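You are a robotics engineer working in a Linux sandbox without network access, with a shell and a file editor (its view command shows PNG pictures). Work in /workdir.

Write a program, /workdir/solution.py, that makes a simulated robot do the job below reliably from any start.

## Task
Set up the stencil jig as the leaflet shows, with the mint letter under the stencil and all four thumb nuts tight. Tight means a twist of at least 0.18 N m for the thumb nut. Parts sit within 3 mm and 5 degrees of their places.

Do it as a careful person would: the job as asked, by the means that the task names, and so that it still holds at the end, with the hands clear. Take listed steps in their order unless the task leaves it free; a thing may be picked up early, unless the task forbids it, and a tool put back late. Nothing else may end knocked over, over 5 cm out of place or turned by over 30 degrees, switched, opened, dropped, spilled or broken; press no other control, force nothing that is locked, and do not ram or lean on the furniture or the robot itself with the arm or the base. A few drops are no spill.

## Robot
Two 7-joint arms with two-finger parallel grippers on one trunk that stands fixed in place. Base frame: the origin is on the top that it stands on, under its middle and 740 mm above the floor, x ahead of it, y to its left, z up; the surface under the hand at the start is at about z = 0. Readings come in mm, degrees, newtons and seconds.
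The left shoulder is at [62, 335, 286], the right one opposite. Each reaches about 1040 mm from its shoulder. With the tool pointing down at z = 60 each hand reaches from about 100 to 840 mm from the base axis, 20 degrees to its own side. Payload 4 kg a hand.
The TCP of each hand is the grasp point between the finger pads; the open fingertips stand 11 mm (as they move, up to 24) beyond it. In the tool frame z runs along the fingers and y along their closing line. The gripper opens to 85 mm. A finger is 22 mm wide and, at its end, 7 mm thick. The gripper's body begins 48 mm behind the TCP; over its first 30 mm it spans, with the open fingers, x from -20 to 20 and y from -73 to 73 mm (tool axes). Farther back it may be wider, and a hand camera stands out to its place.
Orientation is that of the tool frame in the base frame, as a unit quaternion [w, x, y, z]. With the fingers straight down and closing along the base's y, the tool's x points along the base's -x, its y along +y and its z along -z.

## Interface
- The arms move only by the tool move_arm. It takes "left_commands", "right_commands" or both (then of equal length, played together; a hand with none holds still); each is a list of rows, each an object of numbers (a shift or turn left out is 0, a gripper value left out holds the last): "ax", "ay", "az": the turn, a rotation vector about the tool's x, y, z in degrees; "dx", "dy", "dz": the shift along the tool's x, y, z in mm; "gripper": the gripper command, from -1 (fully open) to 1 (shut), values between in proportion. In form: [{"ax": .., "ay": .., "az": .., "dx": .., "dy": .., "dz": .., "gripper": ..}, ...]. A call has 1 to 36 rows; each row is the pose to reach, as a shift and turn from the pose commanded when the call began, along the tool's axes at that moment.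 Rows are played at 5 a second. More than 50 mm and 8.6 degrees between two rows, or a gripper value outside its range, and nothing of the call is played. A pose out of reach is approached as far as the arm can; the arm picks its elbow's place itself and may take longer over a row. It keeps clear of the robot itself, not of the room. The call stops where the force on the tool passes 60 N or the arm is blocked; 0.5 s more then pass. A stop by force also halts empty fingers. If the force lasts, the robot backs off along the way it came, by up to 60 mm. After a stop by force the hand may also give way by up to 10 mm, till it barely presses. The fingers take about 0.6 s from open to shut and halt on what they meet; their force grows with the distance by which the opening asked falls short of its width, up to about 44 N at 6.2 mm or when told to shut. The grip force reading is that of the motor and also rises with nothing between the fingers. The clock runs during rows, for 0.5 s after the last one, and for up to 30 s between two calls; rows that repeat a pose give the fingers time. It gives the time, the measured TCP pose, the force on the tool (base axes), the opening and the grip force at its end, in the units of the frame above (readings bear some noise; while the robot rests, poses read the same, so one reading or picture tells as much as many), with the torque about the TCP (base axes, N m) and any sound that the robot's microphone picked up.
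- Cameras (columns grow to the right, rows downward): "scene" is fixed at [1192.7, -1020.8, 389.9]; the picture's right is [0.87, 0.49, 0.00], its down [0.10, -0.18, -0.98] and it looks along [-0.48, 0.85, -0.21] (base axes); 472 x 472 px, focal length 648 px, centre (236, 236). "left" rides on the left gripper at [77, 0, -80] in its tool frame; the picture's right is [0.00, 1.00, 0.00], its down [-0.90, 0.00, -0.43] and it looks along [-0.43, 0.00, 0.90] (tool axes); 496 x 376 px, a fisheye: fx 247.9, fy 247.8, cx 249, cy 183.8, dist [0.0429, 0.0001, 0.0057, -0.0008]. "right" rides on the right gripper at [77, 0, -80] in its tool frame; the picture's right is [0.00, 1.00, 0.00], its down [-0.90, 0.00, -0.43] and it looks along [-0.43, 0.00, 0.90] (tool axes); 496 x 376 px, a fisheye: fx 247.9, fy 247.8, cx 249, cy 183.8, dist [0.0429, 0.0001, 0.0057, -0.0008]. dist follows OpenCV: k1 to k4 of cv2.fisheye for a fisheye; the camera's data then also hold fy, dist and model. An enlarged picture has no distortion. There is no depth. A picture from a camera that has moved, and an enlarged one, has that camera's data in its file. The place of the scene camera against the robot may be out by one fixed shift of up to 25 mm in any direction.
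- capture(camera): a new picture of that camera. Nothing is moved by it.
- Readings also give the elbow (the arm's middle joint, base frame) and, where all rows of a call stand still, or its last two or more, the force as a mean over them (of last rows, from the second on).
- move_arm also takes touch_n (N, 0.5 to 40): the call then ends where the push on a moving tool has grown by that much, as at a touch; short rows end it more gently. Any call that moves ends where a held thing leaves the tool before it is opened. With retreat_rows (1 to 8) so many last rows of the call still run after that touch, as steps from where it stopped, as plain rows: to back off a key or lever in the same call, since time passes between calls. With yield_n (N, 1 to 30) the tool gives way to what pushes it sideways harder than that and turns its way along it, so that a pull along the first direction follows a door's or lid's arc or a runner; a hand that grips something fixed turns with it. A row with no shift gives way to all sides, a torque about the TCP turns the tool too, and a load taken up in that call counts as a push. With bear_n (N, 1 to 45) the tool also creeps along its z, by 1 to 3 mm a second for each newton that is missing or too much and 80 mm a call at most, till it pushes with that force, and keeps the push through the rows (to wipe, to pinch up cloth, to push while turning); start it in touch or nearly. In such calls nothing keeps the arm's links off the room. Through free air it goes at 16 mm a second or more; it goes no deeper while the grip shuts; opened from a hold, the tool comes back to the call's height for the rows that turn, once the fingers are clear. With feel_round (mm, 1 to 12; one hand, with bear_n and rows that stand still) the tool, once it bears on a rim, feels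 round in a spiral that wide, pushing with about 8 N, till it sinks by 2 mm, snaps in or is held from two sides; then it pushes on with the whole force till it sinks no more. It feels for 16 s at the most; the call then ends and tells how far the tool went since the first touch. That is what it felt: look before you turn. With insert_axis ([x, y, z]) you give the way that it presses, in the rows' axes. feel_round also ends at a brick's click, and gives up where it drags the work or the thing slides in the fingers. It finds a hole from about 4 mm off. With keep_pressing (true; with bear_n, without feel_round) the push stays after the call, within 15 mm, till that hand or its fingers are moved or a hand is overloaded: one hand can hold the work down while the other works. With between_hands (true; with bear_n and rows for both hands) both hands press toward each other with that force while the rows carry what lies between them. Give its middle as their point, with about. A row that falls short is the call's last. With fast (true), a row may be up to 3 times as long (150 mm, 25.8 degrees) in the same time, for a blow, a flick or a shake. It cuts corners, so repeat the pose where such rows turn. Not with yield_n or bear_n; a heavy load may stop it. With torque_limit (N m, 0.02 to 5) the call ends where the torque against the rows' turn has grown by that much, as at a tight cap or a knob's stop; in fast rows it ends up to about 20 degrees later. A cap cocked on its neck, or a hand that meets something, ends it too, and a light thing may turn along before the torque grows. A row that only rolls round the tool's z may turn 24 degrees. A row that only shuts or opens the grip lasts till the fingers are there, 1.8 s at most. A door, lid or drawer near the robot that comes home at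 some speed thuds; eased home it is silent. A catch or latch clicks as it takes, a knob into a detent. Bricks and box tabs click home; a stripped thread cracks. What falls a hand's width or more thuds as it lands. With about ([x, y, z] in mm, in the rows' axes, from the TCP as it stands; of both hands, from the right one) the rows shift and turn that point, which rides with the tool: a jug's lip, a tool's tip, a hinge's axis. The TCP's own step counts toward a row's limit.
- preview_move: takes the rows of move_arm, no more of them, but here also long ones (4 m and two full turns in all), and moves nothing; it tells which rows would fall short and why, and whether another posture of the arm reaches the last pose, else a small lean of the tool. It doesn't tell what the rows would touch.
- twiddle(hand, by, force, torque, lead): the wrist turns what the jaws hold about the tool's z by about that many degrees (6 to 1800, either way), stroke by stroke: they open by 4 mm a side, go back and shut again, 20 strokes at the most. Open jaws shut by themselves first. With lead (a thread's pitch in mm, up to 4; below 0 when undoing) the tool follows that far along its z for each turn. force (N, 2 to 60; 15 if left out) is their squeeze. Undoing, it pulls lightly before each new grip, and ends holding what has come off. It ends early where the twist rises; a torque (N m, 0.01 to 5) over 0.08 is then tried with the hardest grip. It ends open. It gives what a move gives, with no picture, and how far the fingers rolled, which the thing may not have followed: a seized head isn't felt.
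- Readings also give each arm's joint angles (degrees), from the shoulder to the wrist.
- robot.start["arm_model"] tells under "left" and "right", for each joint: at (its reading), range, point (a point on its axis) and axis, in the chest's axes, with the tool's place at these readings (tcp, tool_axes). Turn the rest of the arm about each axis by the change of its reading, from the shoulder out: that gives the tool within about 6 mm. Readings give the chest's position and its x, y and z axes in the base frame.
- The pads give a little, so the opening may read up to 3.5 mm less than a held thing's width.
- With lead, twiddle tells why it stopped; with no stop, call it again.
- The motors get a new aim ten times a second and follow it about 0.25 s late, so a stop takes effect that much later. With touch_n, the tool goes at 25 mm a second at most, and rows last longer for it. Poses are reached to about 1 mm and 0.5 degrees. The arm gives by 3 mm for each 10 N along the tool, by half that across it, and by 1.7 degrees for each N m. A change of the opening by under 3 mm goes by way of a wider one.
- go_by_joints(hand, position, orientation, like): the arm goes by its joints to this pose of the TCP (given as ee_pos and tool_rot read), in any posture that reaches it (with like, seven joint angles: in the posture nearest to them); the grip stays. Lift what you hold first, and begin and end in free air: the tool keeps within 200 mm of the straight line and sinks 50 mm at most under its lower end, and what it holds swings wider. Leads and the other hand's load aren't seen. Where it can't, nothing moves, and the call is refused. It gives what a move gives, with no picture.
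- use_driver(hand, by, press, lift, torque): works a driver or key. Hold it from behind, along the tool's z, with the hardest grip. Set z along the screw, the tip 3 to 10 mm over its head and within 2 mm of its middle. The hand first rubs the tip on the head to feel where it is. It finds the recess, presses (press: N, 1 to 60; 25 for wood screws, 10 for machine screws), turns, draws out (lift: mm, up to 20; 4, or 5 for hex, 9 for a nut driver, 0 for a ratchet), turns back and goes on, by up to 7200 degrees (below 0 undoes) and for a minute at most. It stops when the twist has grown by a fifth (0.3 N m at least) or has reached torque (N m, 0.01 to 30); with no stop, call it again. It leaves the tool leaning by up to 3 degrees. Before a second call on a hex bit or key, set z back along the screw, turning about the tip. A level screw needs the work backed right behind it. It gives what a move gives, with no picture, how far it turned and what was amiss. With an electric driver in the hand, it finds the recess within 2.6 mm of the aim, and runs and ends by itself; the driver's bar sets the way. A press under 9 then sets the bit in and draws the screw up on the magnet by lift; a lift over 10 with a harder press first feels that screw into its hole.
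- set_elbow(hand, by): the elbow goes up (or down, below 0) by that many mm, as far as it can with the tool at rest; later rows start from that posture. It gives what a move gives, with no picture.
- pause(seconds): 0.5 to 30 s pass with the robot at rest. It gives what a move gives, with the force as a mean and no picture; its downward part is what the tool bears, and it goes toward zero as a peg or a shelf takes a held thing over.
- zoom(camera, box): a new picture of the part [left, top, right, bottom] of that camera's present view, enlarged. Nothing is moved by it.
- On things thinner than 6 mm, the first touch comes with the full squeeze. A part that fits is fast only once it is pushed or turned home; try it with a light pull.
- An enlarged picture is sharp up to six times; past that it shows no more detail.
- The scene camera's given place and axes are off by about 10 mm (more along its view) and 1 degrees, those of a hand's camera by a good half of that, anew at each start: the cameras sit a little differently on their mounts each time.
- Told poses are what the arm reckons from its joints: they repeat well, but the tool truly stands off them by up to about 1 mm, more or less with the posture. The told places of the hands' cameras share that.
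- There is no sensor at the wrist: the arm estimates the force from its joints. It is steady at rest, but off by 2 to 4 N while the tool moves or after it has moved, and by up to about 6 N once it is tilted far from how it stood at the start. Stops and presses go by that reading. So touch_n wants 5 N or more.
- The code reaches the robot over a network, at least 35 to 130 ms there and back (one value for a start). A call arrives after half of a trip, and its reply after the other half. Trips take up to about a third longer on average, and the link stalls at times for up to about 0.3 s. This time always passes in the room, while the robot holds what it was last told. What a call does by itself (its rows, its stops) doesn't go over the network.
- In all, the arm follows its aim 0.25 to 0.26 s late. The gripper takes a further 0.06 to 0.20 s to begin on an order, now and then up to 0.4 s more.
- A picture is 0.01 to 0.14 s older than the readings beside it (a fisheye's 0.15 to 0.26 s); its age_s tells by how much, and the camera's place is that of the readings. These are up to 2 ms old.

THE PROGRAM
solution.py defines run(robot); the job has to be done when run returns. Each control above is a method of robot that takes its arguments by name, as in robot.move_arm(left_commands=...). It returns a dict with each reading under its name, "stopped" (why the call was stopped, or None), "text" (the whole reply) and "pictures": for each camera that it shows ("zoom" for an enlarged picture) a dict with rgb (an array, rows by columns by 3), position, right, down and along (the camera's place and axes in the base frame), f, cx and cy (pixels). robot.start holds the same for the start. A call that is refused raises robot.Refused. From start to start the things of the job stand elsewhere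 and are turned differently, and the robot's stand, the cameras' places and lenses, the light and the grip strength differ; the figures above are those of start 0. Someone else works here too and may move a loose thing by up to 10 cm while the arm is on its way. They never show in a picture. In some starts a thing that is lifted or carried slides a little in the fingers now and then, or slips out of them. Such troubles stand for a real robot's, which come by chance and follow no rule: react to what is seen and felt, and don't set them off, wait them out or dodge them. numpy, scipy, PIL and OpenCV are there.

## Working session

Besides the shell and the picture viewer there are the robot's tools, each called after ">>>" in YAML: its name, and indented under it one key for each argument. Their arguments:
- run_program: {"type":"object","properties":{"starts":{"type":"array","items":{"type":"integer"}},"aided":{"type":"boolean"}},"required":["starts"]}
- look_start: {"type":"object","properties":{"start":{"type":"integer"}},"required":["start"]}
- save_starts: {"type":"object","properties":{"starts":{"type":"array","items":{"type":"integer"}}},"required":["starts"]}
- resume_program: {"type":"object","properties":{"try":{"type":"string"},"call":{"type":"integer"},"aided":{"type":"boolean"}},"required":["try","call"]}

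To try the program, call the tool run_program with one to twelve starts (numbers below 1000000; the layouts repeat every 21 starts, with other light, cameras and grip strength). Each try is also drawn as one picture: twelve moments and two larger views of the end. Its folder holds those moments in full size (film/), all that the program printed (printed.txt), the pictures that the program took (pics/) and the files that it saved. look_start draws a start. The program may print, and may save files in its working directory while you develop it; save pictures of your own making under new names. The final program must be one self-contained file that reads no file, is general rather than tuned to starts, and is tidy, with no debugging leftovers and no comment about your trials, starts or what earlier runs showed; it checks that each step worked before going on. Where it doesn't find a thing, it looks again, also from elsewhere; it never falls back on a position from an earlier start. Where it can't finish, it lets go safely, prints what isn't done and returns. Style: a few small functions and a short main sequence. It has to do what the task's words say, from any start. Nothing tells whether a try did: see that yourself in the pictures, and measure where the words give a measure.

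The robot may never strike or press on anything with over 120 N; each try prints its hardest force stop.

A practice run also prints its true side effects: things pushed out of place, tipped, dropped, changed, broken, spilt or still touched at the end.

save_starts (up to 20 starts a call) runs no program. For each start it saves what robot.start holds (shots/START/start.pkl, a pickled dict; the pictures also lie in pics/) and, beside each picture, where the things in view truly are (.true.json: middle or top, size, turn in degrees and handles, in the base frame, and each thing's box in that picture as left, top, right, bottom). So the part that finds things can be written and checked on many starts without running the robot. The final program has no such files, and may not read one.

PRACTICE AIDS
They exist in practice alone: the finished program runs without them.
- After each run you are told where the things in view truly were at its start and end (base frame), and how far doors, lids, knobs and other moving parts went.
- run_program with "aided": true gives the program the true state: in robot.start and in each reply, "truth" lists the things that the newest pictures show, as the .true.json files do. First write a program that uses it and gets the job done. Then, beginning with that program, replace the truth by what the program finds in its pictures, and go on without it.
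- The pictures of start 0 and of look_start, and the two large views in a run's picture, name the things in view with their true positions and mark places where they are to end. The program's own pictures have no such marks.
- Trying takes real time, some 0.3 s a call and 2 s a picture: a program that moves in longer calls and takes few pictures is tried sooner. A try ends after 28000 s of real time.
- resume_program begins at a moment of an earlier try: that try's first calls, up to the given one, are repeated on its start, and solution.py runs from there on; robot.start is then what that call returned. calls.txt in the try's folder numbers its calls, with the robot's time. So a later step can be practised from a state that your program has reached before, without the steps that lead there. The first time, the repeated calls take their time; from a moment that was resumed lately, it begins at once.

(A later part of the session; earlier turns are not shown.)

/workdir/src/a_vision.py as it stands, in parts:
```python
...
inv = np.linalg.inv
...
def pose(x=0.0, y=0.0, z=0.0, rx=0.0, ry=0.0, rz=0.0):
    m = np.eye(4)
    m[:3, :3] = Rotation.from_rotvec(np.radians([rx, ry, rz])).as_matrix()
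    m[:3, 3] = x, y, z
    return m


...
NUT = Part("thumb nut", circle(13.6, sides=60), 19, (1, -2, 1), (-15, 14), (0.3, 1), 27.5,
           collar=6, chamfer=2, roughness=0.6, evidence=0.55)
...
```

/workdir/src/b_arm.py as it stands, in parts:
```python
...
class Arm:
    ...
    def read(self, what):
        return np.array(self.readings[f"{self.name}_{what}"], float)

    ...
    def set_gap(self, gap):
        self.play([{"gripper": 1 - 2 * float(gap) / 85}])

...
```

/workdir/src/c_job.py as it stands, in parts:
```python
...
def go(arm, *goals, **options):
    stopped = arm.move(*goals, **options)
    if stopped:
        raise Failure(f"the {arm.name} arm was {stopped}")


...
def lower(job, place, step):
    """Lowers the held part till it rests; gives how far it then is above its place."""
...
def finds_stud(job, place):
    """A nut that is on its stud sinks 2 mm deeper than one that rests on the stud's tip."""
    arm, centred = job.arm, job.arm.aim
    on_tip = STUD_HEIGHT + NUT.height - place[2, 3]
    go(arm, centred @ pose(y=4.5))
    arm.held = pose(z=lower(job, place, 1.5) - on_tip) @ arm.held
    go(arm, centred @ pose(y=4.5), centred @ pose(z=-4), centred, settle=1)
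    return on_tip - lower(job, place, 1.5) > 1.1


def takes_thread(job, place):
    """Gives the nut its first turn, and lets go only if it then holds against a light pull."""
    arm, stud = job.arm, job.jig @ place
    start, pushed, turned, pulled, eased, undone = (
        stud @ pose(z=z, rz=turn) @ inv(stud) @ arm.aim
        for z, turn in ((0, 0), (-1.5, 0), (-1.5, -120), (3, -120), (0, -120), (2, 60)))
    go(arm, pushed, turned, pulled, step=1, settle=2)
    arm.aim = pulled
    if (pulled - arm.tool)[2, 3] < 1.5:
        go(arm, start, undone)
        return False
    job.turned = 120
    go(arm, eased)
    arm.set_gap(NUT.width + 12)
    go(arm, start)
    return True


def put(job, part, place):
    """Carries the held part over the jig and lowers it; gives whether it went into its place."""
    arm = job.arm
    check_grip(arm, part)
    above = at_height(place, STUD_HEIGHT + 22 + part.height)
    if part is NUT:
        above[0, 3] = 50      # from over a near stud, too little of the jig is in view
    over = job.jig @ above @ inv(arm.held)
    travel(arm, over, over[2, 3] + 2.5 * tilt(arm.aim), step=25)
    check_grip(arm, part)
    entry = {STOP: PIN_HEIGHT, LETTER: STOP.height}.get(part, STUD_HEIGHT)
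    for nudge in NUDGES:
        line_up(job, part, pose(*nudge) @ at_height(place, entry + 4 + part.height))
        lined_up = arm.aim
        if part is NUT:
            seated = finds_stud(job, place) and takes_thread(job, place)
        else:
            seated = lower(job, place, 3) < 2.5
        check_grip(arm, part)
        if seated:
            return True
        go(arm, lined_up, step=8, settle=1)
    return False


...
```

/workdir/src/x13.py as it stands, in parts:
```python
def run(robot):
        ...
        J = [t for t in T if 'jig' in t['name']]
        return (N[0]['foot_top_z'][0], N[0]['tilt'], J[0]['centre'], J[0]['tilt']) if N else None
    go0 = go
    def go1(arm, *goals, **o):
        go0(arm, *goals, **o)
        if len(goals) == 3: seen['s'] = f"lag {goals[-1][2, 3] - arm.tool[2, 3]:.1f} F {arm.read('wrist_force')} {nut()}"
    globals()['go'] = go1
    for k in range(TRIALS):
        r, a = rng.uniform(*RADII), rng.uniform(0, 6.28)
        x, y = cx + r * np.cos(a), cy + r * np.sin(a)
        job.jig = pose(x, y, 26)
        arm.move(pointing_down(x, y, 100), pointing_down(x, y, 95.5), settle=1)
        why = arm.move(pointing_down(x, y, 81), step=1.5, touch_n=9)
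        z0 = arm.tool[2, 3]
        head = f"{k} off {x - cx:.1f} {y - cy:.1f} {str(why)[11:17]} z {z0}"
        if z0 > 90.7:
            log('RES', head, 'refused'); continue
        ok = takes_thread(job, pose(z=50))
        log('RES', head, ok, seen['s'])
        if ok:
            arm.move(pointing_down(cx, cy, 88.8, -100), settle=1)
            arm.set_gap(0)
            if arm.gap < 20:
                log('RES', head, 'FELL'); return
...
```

```bash
cd /workdir && cp old/final_030.py solution.py; grep RES runs/036_start1003/log.txt | sed 's/RES //; s/\.0,/,/g; s/\.0\]/]/g'
```

```text
0 off -0.2 0.6 row 8  z 90.0 True lag 3.3 F [-1.9 -3.6 -5.7] (63, 0, [461, -131, 33], 0)
1 off 1.0 0.7 row 9  z 89.9 True lag 3.4 F [-1.8 -4.3 -3.8] (63, 0, [462, -130, 33], 0)
2 off -0.1 -1.0 row 8  z 91.0 refused
3 off 0.5 0.2 row 9  z 88.8 True lag 3.3 F [-1.8 -2.6 -2.6] (63, 0, [461, -131, 33], 0)
4 off -0.3 -0.5 row 8  z 89.3 True lag 3.1 F [-2.9  1.6 -7.2] (63, 0, [461, -131, 33], 0)
5 off 0.5 0.7 row 10 z 89.3 True lag 3.3 F [-1.  -2.7 -3.8] (63, 0, [462, -131, 33], 0)
6 off -0.4 -0.7 row 9  z 89.1 True lag 2.7 F [-2.6  1.9 -6.5] (63, 0, [461, -132, 33], 0)
7 off -0.5 -0.6 row 9  z 89.2 True lag 3.3 F [ 1.  -3.3 -8.8] (63, 0, [461, -132, 33], 0)
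8 off -0.6 -1.2 row 5  z 88.9 False lag 0.7 F [ 0.7 -1.9 -9.6] (65, 1, [461, -132, 34], 1)
9 off 0.3 0.7 row 9  z 88.9 True lag 3.3 F [-2.2 -1.1 -4.5] (63, 0, [461, -131, 33], 0)
10 off -0.7 -0.0 row 9  z 89.4 True lag 3.3 F [-2.3  0.6 -6.6] (63, 0, [461, -131, 33], 0)
11 off 0.2 -1.3 row 8  z 89.8 False lag 1.3 F [-1.1  2.3 -8.9] (65, 0, [461, -132, 34], 1)
12 off 0.6 -0.3 row 9  z 89.7 True lag 3.1 F [-1.7  0.2 -7.7] (63, 0, [462, -131, 33], 0)
13 off -0.3 -0.8 row 8  z 91.1 refused
14 off 0.3 0.3 row 9  z 88.9 True lag 3.2 F [-1.2  0.9 -7. ] (63, 0, [462, -131, 33], 0)
15 off 0.4 -0.3 row 9  z 88.9 True lag 3.4 F [-1.1 -2.9 -5.2] (63, 0, [461, -132, 33], 0)
16 off 0.6 -0.9 row 9  z 89.3 True lag 3.3 F [-2.9 -1.3 -4.9] (63, 0, [461, -132, 33], 0)
17 off -0.8 0.6 row 9  z 89.2 True lag 3.4 F [ 3.1 -2.7 -4.2] (63, 0, [461, -131, 33], 0)
18 off -0.7 -0.5 row 8  z 91.5 refused
19 off -1.2 0.5 row 9  z 89.4 True lag 3.3 F [ 2.3 -1.2 -7.5] (63, 0, [460, -131, 33], 0)
20 off -1.0 -0.8 row 9  z 89.3 True lag 3.3 F [-1.7 -2.7 -5. ] (63, 0, [460, -132, 33], 0)
21 off -1.2 0.0 row 9  z 89.1 True lag 2.5 F [-0.8 -1.2 -7.5] (63, 0, [460, -132, 33], 0)
22 off -0.6 0.9 row 10 z 88.6 True lag 3.3 F [ 3.4 -4.3 -5.9] (63, 0, [461, -131, 33], 0)
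23 off 0.2 0.9 row 9  z 89.1 True lag 3.2 F [ 0.4 -0.5 -8.2] (63, 0, [461, -131, 33], 0)
24 off 0.4 0.1 row 8  z 91.3 refused
25 off -1.0 0.3 row 7  z 91.1 refused
26 off 0.7 -1.1 row 8  z 90.9 refused
27 off 0.7 -0.1 row 9  z 89.0 True lag 3.3 F [-3.2 -0.4 -5.4] (63, 0, [461, -131, 33], 0)
28 off 0.1 -0.9 row 5  z 92.3 refused
29 off 0.2 0.7 row 4  z 88.9 False lag 0.8 F [-0.8  1.3 -8.6] (64, 0, [461, -130, 34], 0)
30 off 0.2 0.4 row 9  z 89.1 True lag 3.3 F [-3.1 -2.5 -3.9] (63, 0, [460, -131, 33], 0)
31 off 0.7 0.6 row 8  z 92.0 refused
32 off 0.2 -0.3 row 7  z 91.8 refused
33 off -0.4 0.1 row 9  z 89.6 True lag 3.2 F [-1.6  1.4 -6.9] (63, 0, [460, -131, 33], 0)
34 off -0.6 -0.6 row 9  z 89.0 True lag 3.3 F [-2.1 -0.1 -7.7] (63, 0, [461, -132, 33], 0)
35 off 0.8 -0.3 row 9  z 88.6 True lag 3.0 F [-2.1 -1.  -5.7] (63, 0, [461, -132, 33], 0)
36 off -1.0 -0.5 row 10 z 89.0 True lag 3.3 F [ 3.8  0.2 -5.8] (63, 0, [460, -133, 33], 0)
37 off -1.0 -0.0 row 9  z 88.9 True lag 3.3 F [ 2.3 -1.4 -5.8] (63, 0, [460, -132, 33], 0)
38 off 0.2 1.3 row 10 z 89.1 True lag 3.3 F [-1.3 -1.9 -5.7] (63, 0, [460, -130, 33], 0)
39 off -1.0 -0.4 row 9  z 88.6 True lag 3.1 F [-1.3 -0.6 -6.4] (63, 0, [460, -130, 33], 0)
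40 off -0.1 0.3 row 9  z 89.4 True lag 3.6 F [-3.  -1.  -5.8] (63, 0, [461, -130, 33], 0)
41 off 0.3 -1.3 row 9  z 91.0 refused
42 off -0.1 0.3 row 9  z 88.9 True lag 3.3 F [-3.2 -0.2 -4.1] (63, 0, [459, -130, 33], 0)
43 off 0.1 -0.3 row 8  z 91.7 refused
44 off 0.4 0.1 row 7  z 91.4 refused
```

```bash
cd /workdir && python3 - <<'E'
s=open('src/c_job.py').read()
a=s.index('def takes_thread');b=s.index('def put(job')
s=s[:a]+'''def takes_thread(job, place):
    """Gives the nut its first turn, and lets go only if it then holds against a light pull."""
    arm, stud, job.turned = job.arm, job.jig @ place, 120
    start, pushed, turned, pulled, eased, undone = (
        stud @ pose(z=z, rz=-share * job.turned) @ inv(stud) @ arm.aim
        for z, share in ((0, 0), (-1.5, 0), (-1.5, 1), (2.5, 1), (0, 1), (2, -0.5)))
    go(arm, pushed, turned, pulled, step=1, settle=2)
    arm.aim = pulled
    if (pulled - arm.tool)[2, 3] < 1.7 and arm.read("wrist_force")[2] > -6:
        go(arm, start, undone)
        job.turned = 0
        return False
    go(arm, eased)
    arm.set_gap(NUT.width + 12)
    go(arm, start)
    return True


'''+s[b:]
open('src/c_job.py','w').write(s)
E
sed -i 's/if z0 > 90.7:/if z0 > 99:/' src/x13.py
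(cat src/a_vision.py src/b_arm.py src/c_job.py src/dbg.py src/x13.py; echo "HAND, SEED, TRIALS, RADII = 'right', 3, 40, (0.6, 1.9)") > solution.py; grep -m1 -B8 twiddle runs/030_start151/calls.txt; ls runs/030_start151/pics | grep png | sed -n 88,100p | tr '\n' ' '
```

```text
169 245.4 s zoom
170 246.7 s move_arm
171 246.8 s capture
172 246.9 s zoom
173 247.9 s move_arm
174 250.2 s move_arm
175 251.5 s move_arm
176 254.3 s move_arm
177 314.0 s twiddle
228_left.png 230_left.png 234_left.png 235_zoom.png 238_left.png 239_zoom.png 258_left.png 259_zoom.png 262_left.png 264_left.png 266_left.png 270_left.png 271_zoom.png 
```

>>> resume_program:
  try: "030_start151"
  call: 172
  aided: true

```text
start 151: the program ran to its end; ended at 477 s after 93 calls; force stops 0; side effects: st nut0 is still touched; picture: runs/037_start151/film.png
truly, at the start (base frame, mm): stencil jig middle [460.0, 70.0, 33.0], turned 90.0 degrees; side rail middle [464.0, 251.0, 9.0], turned 92.0 degrees; end stop middle [564.0, 342.0, 8.0], turned 61.0 degrees; side rail middle [338.0, 316.0, 9.0], turned 97.0 degrees; end stop middle [496.0, 395.0, 8.0], turned 83.0 degrees; small serif letter middle [448.0, -330.0, 9.0], turned 94.0 degrees; stencil frame middle [476.0, -155.0, 7.0], turned 88.0 degrees; thumb nut middle [619.0, -141.0, 10.0], turned 58.0 degrees; thumb nut middle [611.0, -56.0, 10.0], turned 78.0 degrees; thumb nut middle [647.0, 173.0, 10.0], turned 86.0 degrees; thumb nut middle [612.0, 245.0, 10.0], turned 95.0 degrees; leaflet middle [197.0, -9.0, 133.0], turned 81.0 degrees
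truly, at the end (base frame, mm): stencil jig middle [462.0, 68.0, 33.0], turned 91.0 degrees; side rail middle [463.0, 8.0, 35.0], turned 91.0 degrees; end stop middle [534.0, 70.0, 34.0], turned 91.0 degrees; side rail middle [461.0, 129.0, 35.0], turned 91.0 degrees; end stop middle [390.0, 68.0, 34.0], turned 90.0 degrees; small serif letter middle [462.0, 69.0, 35.0], turned 91.0 degrees; stencil frame middle [462.0, 69.0, 51.0], turned 91.0 degrees; thumb nut middle [536.0, 3.0, 77.0], turned 79.0 degrees; thumb nut middle [611.0, -56.0, 10.0], turned 78.0 degrees; thumb nut middle [647.0, 173.0, 10.0], turned 86.0 degrees; thumb nut middle [612.0, 245.0, 10.0], turned 95.0 degrees; leaflet middle [197.0, -9.0, 133.0], turned 81.0 degrees
```

```bash
cd /workdir && cp old/final_030.py solution.py; grep RES runs/037_start151/log.txt | sed 's/RES //; s/\.0,/,/g; s/\.0\]/]/g'; head -3 runs/037_start151/log.txt | cut -c1-200
```

```text
0 off 0.1 0.7 row 10 z 89.0 True lag 2.9 F [ 2.   2.6 -5. ] (63, 0, [460, 70, 33], 0)
1 off -1.4 -0.8 row 10 z 89.0 True lag 2.9 F [-0.7 -2.9 -1.7] (63, 0, [458, 70, 33], 0)
2 off -0.7 0.3 row 10 z 88.6 True lag 3.0 F [ 3.   2.7 -4.6] (63, 0, [459, 70, 33], 0)
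3 off 0.7 1.0 row 10 z 88.6 True lag 2.8 F [ 0.7  2.  -4.2] (63, 0, [460, 70, 33], 0)
4 off 1.2 1.0 row 10 z 89.8 True lag 2.7 F [-2.  -4.3 -5.3] (63, 0, [460, 70, 33], 0)
5 off -1.1 -0.1 row 10 z 89.0 True lag 2.9 F [ 2.4 -0.9 -5.6] (63, 0, [459, 69, 33], 0)
6 off -1.0 -0.6 row 10 z 88.6 True lag 2.6 F [ 2.2  0.4 -5. ] (63, 0, [459, 67, 33], 0)
7 off 1.5 -0.4  z 88.4 True lag 3.6 F [2.7 1.6 4.2] (61, 10, [462, 68, 33], 0)
7 off 1.5 -0.4  z 88.4 FELL
#1 t248.1 r run<<module> [539.7 9.5 95.4 0.3 0.5 0.5] F [-1 0 -0.1] T [0.07 -0.26 -0.05] gap 27.9 20.9  
#2 t250.8 r run<<module> [539.9 9.5 89 0.3 0.5 0.3] F [0.6 -0.2 -1.4] T [0 0.06 -0.01] gap 27.9 21.2 {'touch_n': 9} ['stopped in row 10 (right hand): TOUCH']
#3 t256.2 r go1<takes_thread [539.7 9.1 88.6 -0.1 -0.1 -120.2] F [2 2.6 -5] T [-0.23 -0.21 0.03] gap 27.9 20.1  
```

```bash
cd /workdir && tail -22 runs/037_start151/log.txt | cut -c1-330; grep -B9 "RES 14 " runs/035_start1003/log.txt | head -4 | cut -c1-300
```

```text
#67 t429.2 r run<<module> [537.9 8.3 95.9 0.2 -0.1 -0.1] F [-0.2 -1 0.1] T [0.09 -0.08 0.13] gap 26.8 20.8  
#68 t431.7 r run<<module> [537.6 7.9 88.6 -0 -0.1 -0.1] F [0.3 -0.6 1.9] T [0.07 -0.03 0.11] gap 27.2 20.9 {'touch_n': 9} ['stopped in row 10 (right hand): TOUCH']
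#69 t437.1 r go1<takes_thread [538.5 6.9 88.5 -0.1 0.1 -120.4] F [2.2 0.4 -5] T [0.15 -0.07 0.01] gap 27.2 20.8  
#70 t438.0 r go1<takes_thread [538.5 6.9 88.5 -0.1 0.2 -120.4] F [0.3 -1.5 -0.6] T [0.04 -0.06 0.02] gap 27.2 20.7  
#71 t439.0 r set_gap<takes_thread [538 8.9 88.3 -0.1 0.2 -119.9] F [-1.9 0.3 0.3] T [0.01 -0.35 0.07] gap 39.1 0.0  
#72 t442.8 r go1<takes_thread [538.2 8.5 89.1 0 -0.1 0.1] F [0.3 0.3 1.3] T [0.01 0.07 0.03] gap 39.1 0.1  
RES 6 off -1.0 -0.6 row 10 z 88.6 True lag 2.6 F [ 2.2  0.4 -5. ] (63.0, 0, [459.0, 67.0, 33.0], 0)
#73 t446.2 r run<<module> [538.5 9.8 89.1 0.1 -0.1 -100] F [-1.1 0.2 0.7] T [-0.06 -0.27 -0.07] gap 39.1 0.1  
#74 t447.2 r set_gap<run [537.7 9.1 89 -0 0 -100] F [-4.4 -1.3 1.2] T [-0.01 -0.33 -0.03] gap 27.6 20.2  
#75 t453.0 r run<<module> [542.2 4.4 91 -0.1 -0.5 99.8] F [1.3 -5.3 1.3] T [-0.31 -0.17 -0.02] gap 27.6 20.4  
#76 t454.4 r run<<module> [539.1 9 97.8 0.2 -0.1 100.1] F [0 -0.8 -0.7] T [0.01 -0.06 -0.15] gap 27.6 20.6  
#77 t457.6 r run<<module> [539.3 9.1 100.6 0.1 -0 -0.1] F [-1 0 0.1] T [0.01 -0.19 -0.05] gap 27.6 21.0  
#78 t458.7 r run<<module> [540.1 8.9 95.6 0.1 0 0] F [-2.4 0.3 0] T [-0.19 -0.38 0.13] gap 27.6 20.6  
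#79 t461.3 r run<<module> [543.1 8.8 88.4 0.2 -0.5 0] F [-0.1 -0.7 6.3] T [-0.26 -0.19 0.21] gap 27.6 21.2 {'touch_n': 9} 
#80 t466.7 r go1<takes_thread [538.9 7.3 87.3 0.2 -0.4 -119.9] F [2.7 1.6 4.2] T [-0.03 -0.02 -0.1] gap 27.2 21.0  
#81 t467.6 r go1<takes_thread [538.2 7 87.3 0.2 -0.4 -119.9] F [1.8 0 8.3] T [0 -0.01 -0.07] gap 27.2 20.8  
#82 t469.0 r set_gap<takes_thread [537.7 7.2 87.4 0.2 -0.3 -119.8] F [-1.1 1.2 -0.4] T [-0.1 -0.13 -0.02] gap 39.1 0.0  
#83 t472.6 r go1<takes_thread [541.1 6.4 81.5 -0.3 0.5 0.5] F [-0.8 -2 -1.3] T [-0.09 -0.05 0.01] gap 40.1 1.9  
RES 7 off 1.5 -0.4  z 88.4 True lag 3.6 F [2.7 1.6 4.2] (61.0, 10, [462.0, 68.0, 33.0], 0)
#84 t476.0 r run<<module> [538.6 10.6 88.6 -0.1 0.2 -100] F [-1.4 -0.9 -0.3] T [0.12 -0.23 0.01] gap 39.1 0.1  
#85 t477.2 r set_gap<run [537.2 11.1 90 -0.1 0.5 -100] F [-4.3 -1.7 2.6] T [0 -0.01 0] gap 18.8 20.4  
RES 7 off 1.5 -0.4  z 88.4 FELL
#132 t1014.5 l run<<module> [381.6 -70.4 97.9 -0.3 -0.2 99.7] F [0 0 -1.4] T [0.04 0.05 -0.23] gap 26.8 43.1  
#133 t1017.8 l run<<module> [381.2 -71.1 100.4 0.1 -0.2 0.2] F [-1 -1.3 -0.4] T [0.04 -0.2 -0.02] gap 26.8 43.2  
#134 t1018.9 l run<<module> [379.8 -69.6 95.1 0.2 -0.2 0.2] F [-1.3 -1.3 0] T [0.18 -0.34 0.08] gap 26.8 42.6  
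#135 t1021.5 l run<<module> [380.3 -69.9 82.3 0.1 -0.2 0.2] F [-1.7 -0.5 3.4] T [0.15 -0.42 0.18] gap 26.8 43.3 {'touch_n': 9} 
```

```bash
cd /workdir && python3 - <<'E'
s=open('src/c_job.py').read()
old=s[s.index('    arm.held = pose(z=lower(job, place, 1.5) - on_tip)'):s.index('def takes_thread')]
new='''    slid = lower(job, place, 1.5) - on_tip
    arm.held = pose(z=slid) @ arm.held
    go(arm, centred @ pose(y=4.5), centred @ pose(z=-4), centred, settle=1)
    sank = abs(slid) < 1.5 and on_tip - lower(job, place, 1.5) > 1.1
    return sank and arm.readings["stopped"] is not None     # with no touch felt, it has only tipped


'''
open('src/c_job.py','w').write(s.replace(old,new))
E
sed 's/r, a = rng.uniform(\*RADII), rng.uniform(0, 6.28)/r, a = rng.uniform(*RADII), rng.choice([1.57, -1.57])/' src/x13.py > src/x14.py
(cat src/a_vision.py src/b_arm.py src/c_job.py src/dbg.py src/x14.py; echo "HAND, SEED, TRIALS, RADII = 'right', 3, 14, (1.9, 2.8)") > solution.py
```

```text
(no output)
```

>>> resume_program:
  try: "030_start151"
  call: 172
  aided: true

```text
start 151: the program ran to its end; ended at 541 s after 118 calls; force stops 0; side effects: st nut0 is still touched; picture: runs/038_start151/film.png
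truly, at the start (base frame, mm): stencil jig middle [460.0, 70.0, 33.0], turned 90.0 degrees; side rail middle [464.0, 251.0, 9.0], turned 92.0 degrees; end stop middle [564.0, 342.0, 8.0], turned 61.0 degrees; side rail middle [338.0, 316.0, 9.0], turned 97.0 degrees; end stop middle [496.0, 395.0, 8.0], turned 83.0 degrees; small serif letter middle [448.0, -330.0, 9.0], turned 94.0 degrees; stencil frame middle [476.0, -155.0, 7.0], turned 88.0 degrees; thumb nut middle [619.0, -141.0, 10.0], turned 58.0 degrees; thumb nut middle [611.0, -56.0, 10.0], turned 78.0 degrees; thumb nut middle [647.0, 173.0, 10.0], turned 86.0 degrees; thumb nut middle [612.0, 245.0, 10.0], turned 95.0 degrees; leaflet middle [197.0, -9.0, 133.0], turned 81.0 degrees
truly, at the end (base frame, mm): stencil jig middle [462.0, 71.0, 33.0], turned 92.0 degrees; side rail middle [463.0, 10.0, 35.0], turned 92.0 degrees; side rail middle [461.0, 132.0, 35.0], turned 92.0 degrees; small serif letter middle [463.0, 71.0, 35.0], turned 92.0 degrees; stencil frame middle [462.0, 71.0, 51.0], turned 92.0 degrees; thumb nut middle [548.0, 10.0, 83.0], turned 16.0 degrees; thumb nut middle [611.0, -56.0, 10.0], turned 78.0 degrees; thumb nut middle [647.0, 173.0, 10.0], turned 86.0 degrees; thumb nut middle [612.0, 245.0, 10.0], turned 95.0 degrees; leaflet middle [197.0, -9.0, 133.0], turned 81.0 degrees
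```

```bash
cd /workdir && cp old/final_030.py solution.py; grep RES runs/038_start151/log.txt | sed 's/RES //; s/\.0,/,/g; s/\.0\]/]/g'
```

```text
0 off 0.0 2.0 row 9  z 91.1 True lag 4.5 F [ 1.1 -1.3 -7.8] (63, 0, [460, 70, 33], 0)
1 off 0.0 2.6 row 9  z 91.6 True lag 5.2 F [ 1.5 -3.8 -7. ] (63, 0, [459, 69, 33], 0)
2 off 0.0 2.4 row 8  z 91.1 True lag 4.9 F [ 2.2 -0.2 -6. ] (63, 0, [459, 67, 33], 0)
3 off 0.0 2.3 row 7  z 91.5 True lag 2.7 F [ 3.5 -3.1 -5.9] (63, 0, [460, 65, 33], 0)
4 off 0.0 2.3 row 8  z 91.8 False lag 0.0 F [-2.   1.4  0.9] (67, 0, [462, 71, 33], 0)
5 off 0.0 2.6 row 8  z 91.7 False lag 0.4 F [-2.5 -1.4 -0.6] (67, 1, [462, 71, 33], 0)
6 off 0.0 2.0 row 8  z 91.8 False lag -0.2 F [ 0.6 -0.1 -2.1] (67, 1, [462, 71, 33], 0)
7 off 0.0 2.4 row 8  z 92.0 False lag -0.2 F [-2.4 -0.7 -3. ] (68, 0, [462, 71, 33], 0)
8 off 0.0 -2.3 row 8  z 91.7 False lag 0.3 F [-2.1 -1.5 -1.2] (67, 1, [462, 71, 33], 0)
9 off 0.0 -2.6 row 8  z 91.7 False lag -0.0 F [-1.6 -2.4 -2.8] (67, 0, [462, 71, 33], 0)
10 off 0.0 -2.8 row 8  z 91.9 False lag -0.1 F [ 0.   0.  -1.7] (67, 0, [462, 71, 33], 0)
11 off 0.0 2.5 row 8  z 91.9 False lag 0.7 F [ 0.   2.1 -1.4] (67, 1, [462, 71, 33], 0)
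12 off 0.0 -2.5 row 8  z 91.7 False lag 0.2 F [-1.   0.1 -0.8] (67, 1, [462, 71, 33], 0)
13 off 0.0 1.9 row 9  z 91.8 False lag 0.4 F [ 0.2 -0.2 -0.8] (67, 1, [462, 71, 33], 0)
```

```bash
cd /workdir && cat src/a_vision.py src/b_arm.py src/c_job.py src/dbg.py > solution.py && sed -n '/^def lower/,/^def check(/p' src/c_job.py
```

```text
def lower(job, place, step):
    """Lowers the held part till it rests; gives how far it then is above its place."""
    def above():
        return (inv(job.jig @ place) @ job.arm.tool @ job.arm.held)[2, 3]

    job.arm.move(pose(z=-above() - 2) @ job.arm.aim, step=step, touch_n=9)
    return above()


def finds_stud(job, place):
    """A nut that is on its stud sinks 2 mm deeper than one that rests on the stud's tip."""
    arm, centred = job.arm, job.arm.aim
    on_tip = STUD_HEIGHT + NUT.height - place[2, 3]
    go(arm, centred @ pose(y=4.5))
    slid = lower(job, place, 1.5) - on_tip
    arm.held = pose(z=slid) @ arm.held
    go(arm, centred @ pose(y=4.5), centred @ pose(z=-4), centred, settle=1)
    sank = abs(slid) < 1.5 and on_tip - lower(job, place, 1.5) > 1.1
    return sank and arm.readings["stopped"] is not None     # with no touch felt, it has only tipped


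def takes_thread(job, place):
    """Gives the nut its first turn, and lets go only if it then holds against a light pull."""
    arm, stud, job.turned = job.arm, job.jig @ place, 120
    start, pushed, turned, pulled, eased, undone = (
        stud @ pose(z=z, rz=-share * job.turned) @ inv(stud) @ arm.aim
        for z, share in ((0, 0), (-1.5, 0), (-1.5, 1), (2.5, 1), (0, 1), (2, -0.5)))
    go(arm, pushed, turned, pulled, step=1, settle=2)
    arm.aim = pulled
    if (pulled - arm.tool)[2, 3] < 1.7 and arm.read("wrist_force")[2] > -6:
        go(arm, start, undone)
        job.turned = 0
        return False
    go(arm, eased)
    arm.set_gap(NUT.width + 12)
    go(arm, start)
    return True


def put(job, part, place):
    """Carries the held part over the jig and lowers it; gives whether it went into its place."""
    arm = job.arm
    check_grip(arm, part)
    above = at_height(place, STUD_HEIGHT + 22 + part.height)
    if part is NUT:
        above[0, 3] = 50      # from over a near stud, too little of the jig is in view
    over = job.jig @ above @ inv(arm.held)
    travel(arm, over, over[2, 3] + 2.5 * tilt(arm.aim), step=25)
    check_grip(arm, part)
    entry = {STOP: PIN_HEIGHT, LETTER: STOP.height}.get(part, STUD_HEIGHT)
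    for nudge in NUDGES:
        line_up(job, part, pose(*nudge) @ at_height(place, entry + 4 + part.height))
        lined_up = arm.aim
        if part is NUT:
            seated = finds_stud(job, place) and takes_thread(job, place)
        else:
            seated = lower(job, place, 3) < 2.5
        check_grip(arm, part)
        if seated:
            return True
        go(arm, lined_up, step=8, settle=1)
    return False


def check(job, part, place):
```

>>> run_program:
  starts: [1003,5009,163,146,151,153,168,170]

```text
start 1003: the program ran to its end; ended at 686 s after 254 calls; force stops 0; side effects: none; picture: runs/039_start1003/film.png
truly, at the start (base frame, mm): stencil jig middle [460.0, -130.0, 33.0], turned 90.0 degrees; side rail middle [440.0, 42.0, 9.0], turned 90.0 degrees; end stop middle [528.0, 212.0, 8.0], turned 61.0 degrees; side rail middle [464.0, 112.0, 9.0], turned 92.0 degrees; end stop middle [341.0, 207.0, 8.0], turned 75.0 degrees; small serif letter middle [428.0, -502.0, 9.0], turned 70.0 degrees; stencil frame middle [476.0, -345.0, 7.0], turned 92.0 degrees; thumb nut middle [624.0, -316.0, 10.0], turned 128.0 degrees; thumb nut middle [619.0, -213.0, 10.0], turned 77.0 degrees; thumb nut middle [655.0, -37.0, 10.0], turned 73.0 degrees; thumb nut middle [649.0, 72.0, 10.0], turned 112.0 degrees; leaflet middle [191.0, -14.0, 133.0], turned 88.0 degrees
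truly, at the end (base frame, mm): stencil jig middle [460.0, -131.0, 33.0], turned 89.0 degrees; side rail middle [459.0, -192.0, 35.0], turned 89.0 degrees; end stop middle [532.0, -132.0, 34.0], turned 89.0 degrees; side rail middle [460.0, -70.0, 35.0], turned 89.0 degrees; small serif letter middle [460.0, -131.0, 35.0], turned 89.0 degrees; stencil frame middle [461.0, -131.0, 50.0], turned 89.0 degrees; thumb nut middle [539.0, -193.0, 66.0], turned 91.0 degrees; thumb nut middle [619.0, -213.0, 10.0], turned 77.0 degrees; thumb nut middle [655.0, -37.0, 10.0], turned 73.0 degrees; thumb nut middle [381.0, -69.0, 66.0], turned 91.0 degrees; leaflet middle [191.0, -14.0, 133.0], turned 88.0 degrees
#231 Setback: the left arm was at the end of its reach.
#232 Setback: the left arm was at the end of its reach.
#233 Setback: the left arm was at the end of its reach.
#234 Setback: the left arm was at the end of its reach.
#235 Setback: the left arm was at the end of its reach.
#236 Setback: the left arm was at the end of its reach.
#237 Setback: the left arm was at the end of its reach.
#238 Setback: the left arm was at the end of its reach.
#239 Setback: the left arm was at the end of its reach.
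#240 Setback: the left arm was at the end of its reach.
#241 Setback: the left arm was at the end of its reach.
#242 Setback: the left arm was at the end of its reach.
#243 Setback: the left arm was at the end of its reach.
#244 Setback: the left arm was at the end of its reach.
#245 Setback: the left arm was at the end of its reach.
#246 Setback: the left arm was at the end of its reach.
#247 Setback: the left arm was at the end of its reach.
#248 Setback: the left arm was at the end of its reach.
#249 Setback: the left arm was at the end of its reach.
#250 Setback: the left arm was at the end of its reach.
#251 Setback: the left arm was at the end of its reach.
#252 Setback: the left arm was at the end of its reach.
#253 Setback: the left arm was at the end of its reach.
#254 Setback: the left arm was at the end of its reach.
#254 Not done: thumb nut, thumb nut, thumb nut

start 5009: the program ran to its end; ended at 707 s after 254 calls; force stops 0; side effects: none; picture: runs/039_start5009/film.png
truly, at the start (base frame, mm): stencil jig middle [460.0, -30.0, 33.0], turned 90.0 degrees; side rail middle [438.0, 136.0, 9.0], turned 85.0 degrees; end stop middle [476.0, 321.0, 8.0], turned 108.0 degrees; side rail middle [455.0, 223.0, 9.0], turned 89.0 degrees; end stop middle [328.0, 298.0, 8.0], turned 92.0 degrees; small serif letter middle [493.0, -422.0, 9.0], turned 81.0 degrees; stencil frame middle [433.0, -256.0, 7.0], turned 84.0 degrees; thumb nut middle [653.0, -260.0, 10.0], turned 85.0 degrees; thumb nut middle [585.0, -236.0, 10.0], turned 83.0 degrees; thumb nut middle [657.0, 53.0, 10.0], turned 108.0 degrees; thumb nut middle [597.0, 158.0, 10.0], turned 70.0 degrees; leaflet middle [213.0, 5.0, 133.0], turned 90.0 degrees
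truly, at the end (base frame, mm): stencil jig middle [459.0, -31.0, 33.0], turned 89.0 degrees; side rail middle [458.0, -92.0, 35.0], turned 89.0 degrees; end stop middle [532.0, -32.0, 34.0], turned 89.0 degrees; side rail middle [460.0, 30.0, 35.0], turned 89.0 degrees; small serif letter middle [459.0, -31.0, 35.0], turned 89.0 degrees; stencil frame middle [459.0, -31.0, 50.0], turned 89.0 degrees; thumb nut middle [539.0, -93.0, 66.0], turned 43.0 degrees; thumb nut middle [585.0, -236.0, 10.0], turned 83.0 degrees; thumb nut middle [657.0, 53.0, 10.0], turned 108.0 degrees; thumb nut middle [380.0, 31.0, 66.0], turned 53.0 degrees; leaflet middle [213.0, 5.0, 133.0], turned 90.0 degrees
#231 Setback: the left arm was at the end of its reach.
#232 Setback: the left arm was at the end of its reach.
#233 Setback: the left arm was at the end of its reach.
#234 Setback: the left arm was at the end of its reach.
#235 Setback: the left arm was at the end of its reach.
#236 Setback: the left arm was at the end of its reach.
#237 Setback: the left arm was at the end of its reach.
#238 Setback: the left arm was at the end of its reach.
#239 Setback: the left arm was at the end of its reach.
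#240 Setback: the left arm was at the end of its reach.
#241 Setback: the left arm was at the end of its reach.
#242 Setback: the left arm was at the end of its reach.
#243 Setback: the left arm was at the end of its reach.
#244 Setback: the left arm was at the end of its reach.
#245 Setback: the left arm was at the end of its reach.
#246 Setback: the left arm was at the end of its reach.
#247 Setback: the left arm was at the end of its reach.
#248 Setback: the left arm was at the end of its reach.
#249 Setback: the left arm was at the end of its reach.
#250 Setback: the left arm was at the end of its reach.
#251 Setback: the left arm was at the end of its reach.
#252 Setback: the left arm was at the end of its reach.
#253 Setback: the left arm was at the end of its reach.
#254 Setback: the left arm was at the end of its reach.
#254 Not done: thumb nut, thumb nut, thumb nut

start 163: the program ran to its end; ended at 744 s after 267 calls; force stops 0; side effects: none; picture: runs/039_start163/film.png
truly, at the start (base frame, mm): stencil jig middle [460.0, -130.0, 33.0], turned 90.0 degrees; side rail middle [440.0, 42.0, 9.0], turned 90.0 degrees; end stop middle [528.0, 212.0, 8.0], turned 61.0 degrees; side rail middle [464.0, 113.0, 9.0], turned 92.0 degrees; end stop middle [341.0, 207.0, 8.0], turned 75.0 degrees; small serif letter middle [428.0, -502.0, 9.0], turned 70.0 degrees; stencil frame middle [476.0, -345.0, 7.0], turned 92.0 degrees; thumb nut middle [624.0, -315.0, 10.0], turned 128.0 degrees; thumb nut middle [619.0, -212.0, 10.0], turned 77.0 degrees; thumb nut middle [655.0, -37.0, 10.0], turned 73.0 degrees; thumb nut middle [649.0, 72.0, 10.0], turned 112.0 degrees; leaflet middle [191.0, -13.0, 133.0], turned 88.0 degrees
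truly, at the end (base frame, mm): stencil jig middle [460.0, -130.0, 33.0], turned 89.0 degrees; side rail middle [459.0, -191.0, 35.0], turned 89.0 degrees; end stop middle [532.0, -131.0, 34.0], turned 90.0 degrees; side rail middle [461.0, -70.0, 35.0], turned 89.0 degrees; small serif letter middle [460.0, -130.0, 35.0], turned 89.0 degrees; stencil frame middle [460.0, -130.0, 50.0], turned 90.0 degrees; thumb nut middle [539.0, -192.0, 66.0], turned 92.0 degrees; thumb nut middle [619.0, -212.0, 10.0], turned 77.0 degrees; thumb nut middle [655.0, -37.0, 10.0], turned 73.0 degrees; thumb nut middle [380.0, -68.0, 66.0], turned 90.0 degrees; leaflet middle [191.0, -13.0, 133.0], turned 88.0 degrees
#101 Setback: the right arm was stopped in row 7 (right hand): the held thing left the tool; the commanded pose is now the measured one.
#244 Setback: the left arm was at the end of its reach.
#245 Setback: the left arm was at the end of its reach.
#246 Setback: the left arm was at the end of its reach.
#247 Setback: the left arm was at the end of its reach.
#248 Setback: the left arm was at the end of its reach.
#249 Setback: the left arm was at the end of its reach.
#250 Setback: the left arm was at the end of its reach.
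#251 Setback: the left arm was at the end of its reach.
#252 Setback: the left arm was at the end of its reach.
#253 Setback: the left arm was at the end of its reach.
#254 Setback: the left arm was at the end of its reach.
#255 Setback: the left arm was at the end of its reach.
#256 Setback: the left arm was at the end of its reach.
#257 Setback: the left arm was at the end of its reach.
#258 Setback: the left arm was at the end of its reach.
#259 Setback: the left arm was at the end of its reach.
#260 Setback: the left arm was at the end of its reach.
#261 Setback: the left arm was at the end of its reach.
#262 Setback: the left arm was at the end of its reach.
#263 Setback: the left arm was at the end of its reach.
#264 Setback: the left arm was at the end of its reach.
#265 Setback: the left arm was at the end of its reach.
#266 Setback: the left arm was at the end of its reach.
#267 Setback: the left arm was at the end of its reach.
#267 Not done: thumb nut, thumb nut, thumb nut

start 146: the program ran to its end; ended at 707 s after 262 calls; force stops 0; side effects: none; picture: runs/039_start146/film.png
truly, at the start (base frame, mm): stencil jig middle [460.0, 70.0, 33.0], turned 90.0 degrees; side rail middle [452.0, 243.0, 9.0], turned 90.0 degrees; end stop middle [444.0, 447.0, 8.0], turned 84.0 degrees; side rail middle [384.0, 316.0, 9.0], turned 85.0 degrees; end stop middle [391.0, 399.0, 8.0], turned 110.0 degrees; small serif letter middle [459.0, -344.0, 9.0], turned 65.0 degrees; stencil frame middle [445.0, -149.0, 7.0], turned 86.0 degrees; thumb nut middle [585.0, -179.0, 10.0], turned 87.0 degrees; thumb nut middle [646.0, -6.0, 10.0], turned 105.0 degrees; thumb nut middle [652.0, 197.0, 10.0], turned 53.0 degrees; thumb nut middle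 [600.0, 287.0, 10.0], turned 114.0 degrees; leaflet middle [210.0, -40.0, 133.0], turned 96.0 degrees
truly, at the end (base frame, mm): stencil jig middle [460.0, 70.0, 33.0], turned 90.0 degrees; side rail middle [459.0, 9.0, 35.0], turned 90.0 degrees; side rail middle [461.0, 131.0, 35.0], turned 90.0 degrees; end stop middle [532.0, 69.0, 34.0], turned 89.0 degrees; small serif letter middle [460.0, 70.0, 35.0], turned 90.0 degrees; stencil frame middle [460.0, 71.0, 50.0], turned 90.0 degrees; thumb nut middle [539.0, 8.0, 66.0], turned 52.0 degrees; thumb nut middle [646.0, -6.0, 10.0], turned 105.0 degrees; thumb nut middle [652.0, 197.0, 10.0], turned 53.0 degrees; thumb nut middle [380.0, 131.0, 66.0], turned 82.0 degrees; leaflet middle [210.0, -40.0, 133.0], turned 96.0 degrees
#239 Setback: the left arm was at the end of its reach.
#240 Setback: the left arm was at the end of its reach.
#241 Setback: the left arm was at the end of its reach.
#242 Setback: the left arm was at the end of its reach.
#243 Setback: the left arm was at the end of its reach.
#244 Setback: the left arm was at the end of its reach.
#245 Setback: the left arm was at the end of its reach.
#246 Setback: the left arm was at the end of its reach.
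#247 Setback: the left arm was at the end of its reach.
#248 Setback: the left arm was at the end of its reach.
#249 Setback: the left arm was at the end of its reach.
#250 Setback: the left arm was at the end of its reach.
#251 Setback: the left arm was at the end of its reach.
#252 Setback: the left arm was at the end of its reach.
#253 Setback: the left arm was at the end of its reach.
#254 Setback: the left arm was at the end of its reach.
#255 Setback: the left arm was at the end of its reach.
#256 Setback: the left arm was at the end of its reach.
#257 Setback: the left arm was at the end of its reach.
#258 Setback: the left arm was at the end of its reach.
#259 Setback: the left arm was at the end of its reach.
#260 Setback: the left arm was at the end of its reach.
#261 Setback: the left arm was at the end of its reach.
#262 Setback: the left arm was at the end of its reach.
#262 Not done: thumb nut, thumb nut, thumb nut

start 151: the program ran to its end; ended at 1154 s after 307 calls; force stops 0; side effects: none; picture: runs/039_start151/film.png
truly, at the start (base frame, mm): stencil jig middle [460.0, 70.0, 33.0], turned 90.0 degrees; side rail middle [464.0, 251.0, 9.0], turned 92.0 degrees; end stop middle [564.0, 342.0, 8.0], turned 61.0 degrees; side rail middle [338.0, 316.0, 9.0], turned 97.0 degrees; end stop middle [496.0, 395.0, 8.0], turned 83.0 degrees; small serif letter middle [448.0, -330.0, 9.0], turned 94.0 degrees; stencil frame middle [476.0, -155.0, 7.0], turned 88.0 degrees; thumb nut middle [619.0, -141.0, 10.0], turned 58.0 degrees; thumb nut middle [611.0, -56.0, 10.0], turned 78.0 degrees; thumb nut middle [647.0, 173.0, 10.0], turned 86.0 degrees; thumb nut middle [612.0, 245.0, 10.0], turned 95.0 degrees; leaflet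 middle [197.0, -9.0, 133.0], turned 81.0 degrees
truly, at the end (base frame, mm): stencil jig middle [457.0, 69.0, 33.0], turned 91.0 degrees; side rail middle [458.0, 8.0, 35.0], turned 91.0 degrees; side rail middle [457.0, 130.0, 35.0], turned 91.0 degrees; small serif letter middle [457.0, 69.0, 35.0], turned 90.0 degrees; stencil frame middle [458.0, 69.0, 50.0], turned 90.0 degrees; thumb nut middle [538.0, 9.0, 66.0], turned 33.0 degrees; thumb nut middle [378.0, 7.0, 66.0], turned 48.0 degrees; thumb nut middle [536.0, 131.0, 66.0], turned 56.0 degrees; thumb nut middle [376.0, 129.0, 66.0], turned 73.0 degrees

start 153: the program ran to its end; ended at 690 s after 264 calls; force stops 0; side effects: none; picture: runs/039_start153/film.png
truly, at the start (base frame, mm): stencil jig middle [460.0, -130.0, 33.0], turned 90.0 degrees; side rail middle [426.0, 40.0, 9.0], turned 101.0 degrees; end stop middle [457.0, 244.0, 8.0], turned 74.0 degrees; side rail middle [443.0, 122.0, 9.0], turned 87.0 degrees; end stop middle [348.0, 239.0, 8.0], turned 103.0 degrees; small serif letter middle [476.0, -543.0, 9.0], turned 79.0 degrees; stencil frame middle [391.0, -352.0, 7.0], turned 93.0 degrees; thumb nut middle [652.0, -351.0, 10.0], turned 90.0 degrees; thumb nut middle [580.0, -336.0, 10.0], turned 73.0 degrees; thumb nut middle [635.0, -25.0, 10.0], turned 111.0 degrees; thumb nut middle [578.0, 99.0, 10.0], turned 112.0 degrees; leaflet middle [206.0, -28.0, 133.0], turned 87.0 degrees
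truly, at the end (base frame, mm): stencil jig middle [460.0, -130.0, 33.0], turned 90.0 degrees; side rail middle [460.0, -191.0, 35.0], turned 89.0 degrees; side rail middle [462.0, -70.0, 35.0], turned 90.0 degrees; small serif letter middle [461.0, -130.0, 35.0], turned 90.0 degrees; stencil frame middle [461.0, -130.0, 50.0], turned 90.0 degrees; thumb nut middle [540.0, -191.0, 66.0], turned 54.0 degrees; thumb nut middle [580.0, -336.0, 10.0], turned 73.0 degrees; thumb nut middle [635.0, -25.0, 10.0], turned 111.0 degrees; thumb nut middle [381.0, -68.0, 66.0], turned 94.0 degrees; leaflet middle [206.0, -28.0, 133.0], turned 87.0 degrees
#241 Setback: the left arm was at the end of its reach.
#242 Setback: the left arm was at the end of its reach.
#243 Setback: the left arm was at the end of its reach.
#244 Setback: the left arm was at the end of its reach.
#245 Setback: the left arm was at the end of its reach.
#246 Setback: the left arm was at the end of its reach.
#247 Setback: the left arm was at the end of its reach.
#248 Setback: the left arm was at the end of its reach.
#249 Setback: the left arm was at the end of its reach.
#250 Setback: the left arm was at the end of its reach.
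#251 Setback: the left arm was at the end of its reach.
#252 Setback: the left arm was at the end of its reach.
#253 Setback: the left arm was at the end of its reach.
#254 Setback: the left arm was at the end of its reach.
#255 Setback: the left arm was at the end of its reach.
#256 Setback: the left arm was at the end of its reach.
#257 Setback: the left arm was at the end of its reach.
#258 Setback: the left arm was at the end of its reach.
#259 Setback: the left arm was at the end of its reach.
#260 Setback: the left arm was at the end of its reach.
#261 Setback: the left arm was at the end of its reach.
#262 Setback: the left arm was at the end of its reach.
#263 Setback: the left arm was at the end of its reach.
#264 Setback: the left arm was at the end of its reach.
#264 Not done: thumb nut, thumb nut, thumb nut

start 168: the program ran to its end; ended at 722 s after 269 calls; force stops 0; side effects: none; picture: runs/039_start168/film.png
truly, at the start (base frame, mm): stencil jig middle [460.0, 70.0, 33.0], turned 90.0 degrees; side rail middle [459.0, 253.0, 9.0], turned 97.0 degrees; end stop middle [575.0, 438.0, 8.0], turned 95.0 degrees; side rail middle [440.0, 327.0, 9.0], turned 87.0 degrees; end stop middle [259.0, 350.0, 8.0], turned 119.0 degrees; small serif letter middle [486.0, -316.0, 9.0], turned 110.0 degrees; stencil frame middle [422.0, -158.0, 7.0], turned 92.0 degrees; thumb nut middle [662.0, -54.0, 10.0], turned 104.0 degrees; thumb nut middle [604.0, -102.0, 10.0], turned 75.0 degrees; thumb nut middle [614.0, 222.0, 10.0], turned 98.0 degrees; thumb nut middle [589.0, 282.0, 10.0], turned 74.0 degrees; leaflet middle [180.0, 0.0, 133.0], turned 96.0 degrees
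truly, at the end (base frame, mm): stencil jig middle [459.0, 68.0, 33.0], turned 90.0 degrees; side rail middle [459.0, 7.0, 35.0], turned 90.0 degrees; side rail middle [460.0, 130.0, 35.0], turned 90.0 degrees; small serif letter middle [460.0, 69.0, 35.0], turned 89.0 degrees; stencil frame middle [458.0, 68.0, 50.0], turned 90.0 degrees; thumb nut middle [662.0, -54.0, 10.0], turned 104.0 degrees; thumb nut middle [539.0, 7.0, 66.0], turned 39.0 degrees; thumb nut middle [614.0, 222.0, 10.0], turned 98.0 degrees; thumb nut middle [379.0, 130.0, 66.0], turned 62.0 degrees; leaflet middle [180.0, 0.0, 133.0], turned 96.0 degrees
#97 Setback: the side rail is no longer where it was.
#246 Setback: the left arm was at the end of its reach.
#247 Setback: the left arm was at the end of its reach.
#248 Setback: the left arm was at the end of its reach.
#249 Setback: the left arm was at the end of its reach.
#250 Setback: the left arm was at the end of its reach.
#251 Setback: the left arm was at the end of its reach.
#252 Setback: the left arm was at the end of its reach.
#253 Setback: the left arm was at the end of its reach.
#254 Setback: the left arm was at the end of its reach.
#255 Setback: the left arm was at the end of its reach.
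#256 Setback: the left arm was at the end of its reach.
#257 Setback: the left arm was at the end of its reach.
#258 Setback: the left arm was at the end of its reach.
#259 Setback: the left arm was at the end of its reach.
#260 Setback: the left arm was at the end of its reach.
#261 Setback: the left arm was at the end of its reach.
#262 Setback: the left arm was at the end of its reach.
#263 Setback: the left arm was at the end of its reach.
#264 Setback: the left arm was at the end of its reach.
#265 Setback: the left arm was at the end of its reach.
#266 Setback: the left arm was at the end of its reach.
#267 Setback: the left arm was at the end of its reach.
#268 Setback: the left arm was at the end of its reach.
#269 Setback: the left arm was at the end of its reach.
#269 Not done: thumb nut, thumb nut, thumb nut

start 170: the program ran to its end; ended at 912 s after 349 calls; force stops 0; side effects: none; picture: runs/039_start170/film.png
truly, at the start (base frame, mm): stencil jig middle [460.0, -30.0, 33.0], turned 90.0 degrees; side rail middle [482.0, 153.0, 9.0], turned 97.0 degrees; end stop middle [322.0, 334.0, 8.0], turned 69.0 degrees; side rail middle [455.0, 226.0, 9.0], turned 85.0 degrees; end stop middle [410.0, 324.0, 8.0], turned 76.0 degrees; small serif letter middle [508.0, -410.0, 9.0], turned 90.0 degrees; stencil frame middle [462.0, -253.0, 7.0], turned 90.0 degrees; thumb nut middle [601.0, -267.0, 10.0], turned 104.0 degrees; thumb nut middle [603.0, -29.0, 10.0], turned 84.0 degrees; thumb nut middle [641.0, 116.0, 10.0], turned 76.0 degrees; thumb nut middle [625.0, 220.0, 10.0], turned 125.0 degrees; leaflet middle [204.0, -14.0, 133.0], turned 87.0 degrees
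truly, at the end (base frame, mm): stencil jig middle [460.0, -29.0, 33.0], turned 89.0 degrees; side rail middle [459.0, -91.0, 35.0], turned 89.0 degrees; side rail middle [461.0, 31.0, 35.0], turned 89.0 degrees; end stop middle [532.0, -31.0, 34.0], turned -91.0 degrees; small serif letter middle [460.0, -29.0, 35.0], turned 89.0 degrees; stencil frame middle [461.0, -29.0, 50.0], turned 89.0 degrees; thumb nut middle [539.0, -91.0, 66.0], turned 64.0 degrees; thumb nut middle [603.0, -29.0, 10.0], turned 84.0 degrees; thumb nut middle [641.0, 116.0, 10.0], turned 76.0 degrees; thumb nut middle [381.0, 32.0, 66.0], turned 116.0 degrees; leaflet middle [204.0, -14.0, 133.0], turned 87.0 degrees
#38 Setback: the end stop has slipped out.
#57 Setback: the grip missed the end stop.
#73 Setback: the end stop is askew in the fingers.
#194 Setback: the left arm was stopped in row 11 (left hand): the held thing left the tool; the commanded pose is now the measured one.
#326 Setback: the left arm was at the end of its reach.
#327 Setback: the left arm was at the end of its reach.
#328 Setback: the left arm was at the end of its reach.
#329 Setback: the left arm was at the end of its reach.
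#330 Setback: the left arm was at the end of its reach.
#331 Setback: the left arm was at the end of its reach.
#332 Setback: the left arm was at the end of its reach.
#333 Setback: the left arm was at the end of its reach.
#334 Setback: the left arm was at the end of its reach.
#335 Setback: the left arm was at the end of its reach.
#336 Setback: the left arm was at the end of its reach.
#337 Setback: the left arm was at the end of its reach.
#338 Setback: the left arm was at the end of its reach.
#339 Setback: the left arm was at the end of its reach.
#340 Setback: the left arm was at the end of its reach.
#341 Setback: the left arm was at the end of its reach.
#342 Setback: the left arm was at the end of its reach.
#343 Setback: the left arm was at the end of its reach.
#344 Setback: the left arm was at the end of its reach.
#345 Setback: the left arm was at the end of its reach.
#346 Setback: the left arm was at the end of its reach.
#347 Setback: the left arm was at the end of its reach.
#348 Setback: the left arm was at the end of its reach.
#349 Setback: the left arm was at the end of its reach.
#349 Not done: thumb nut, thumb nut, thumb nut
```

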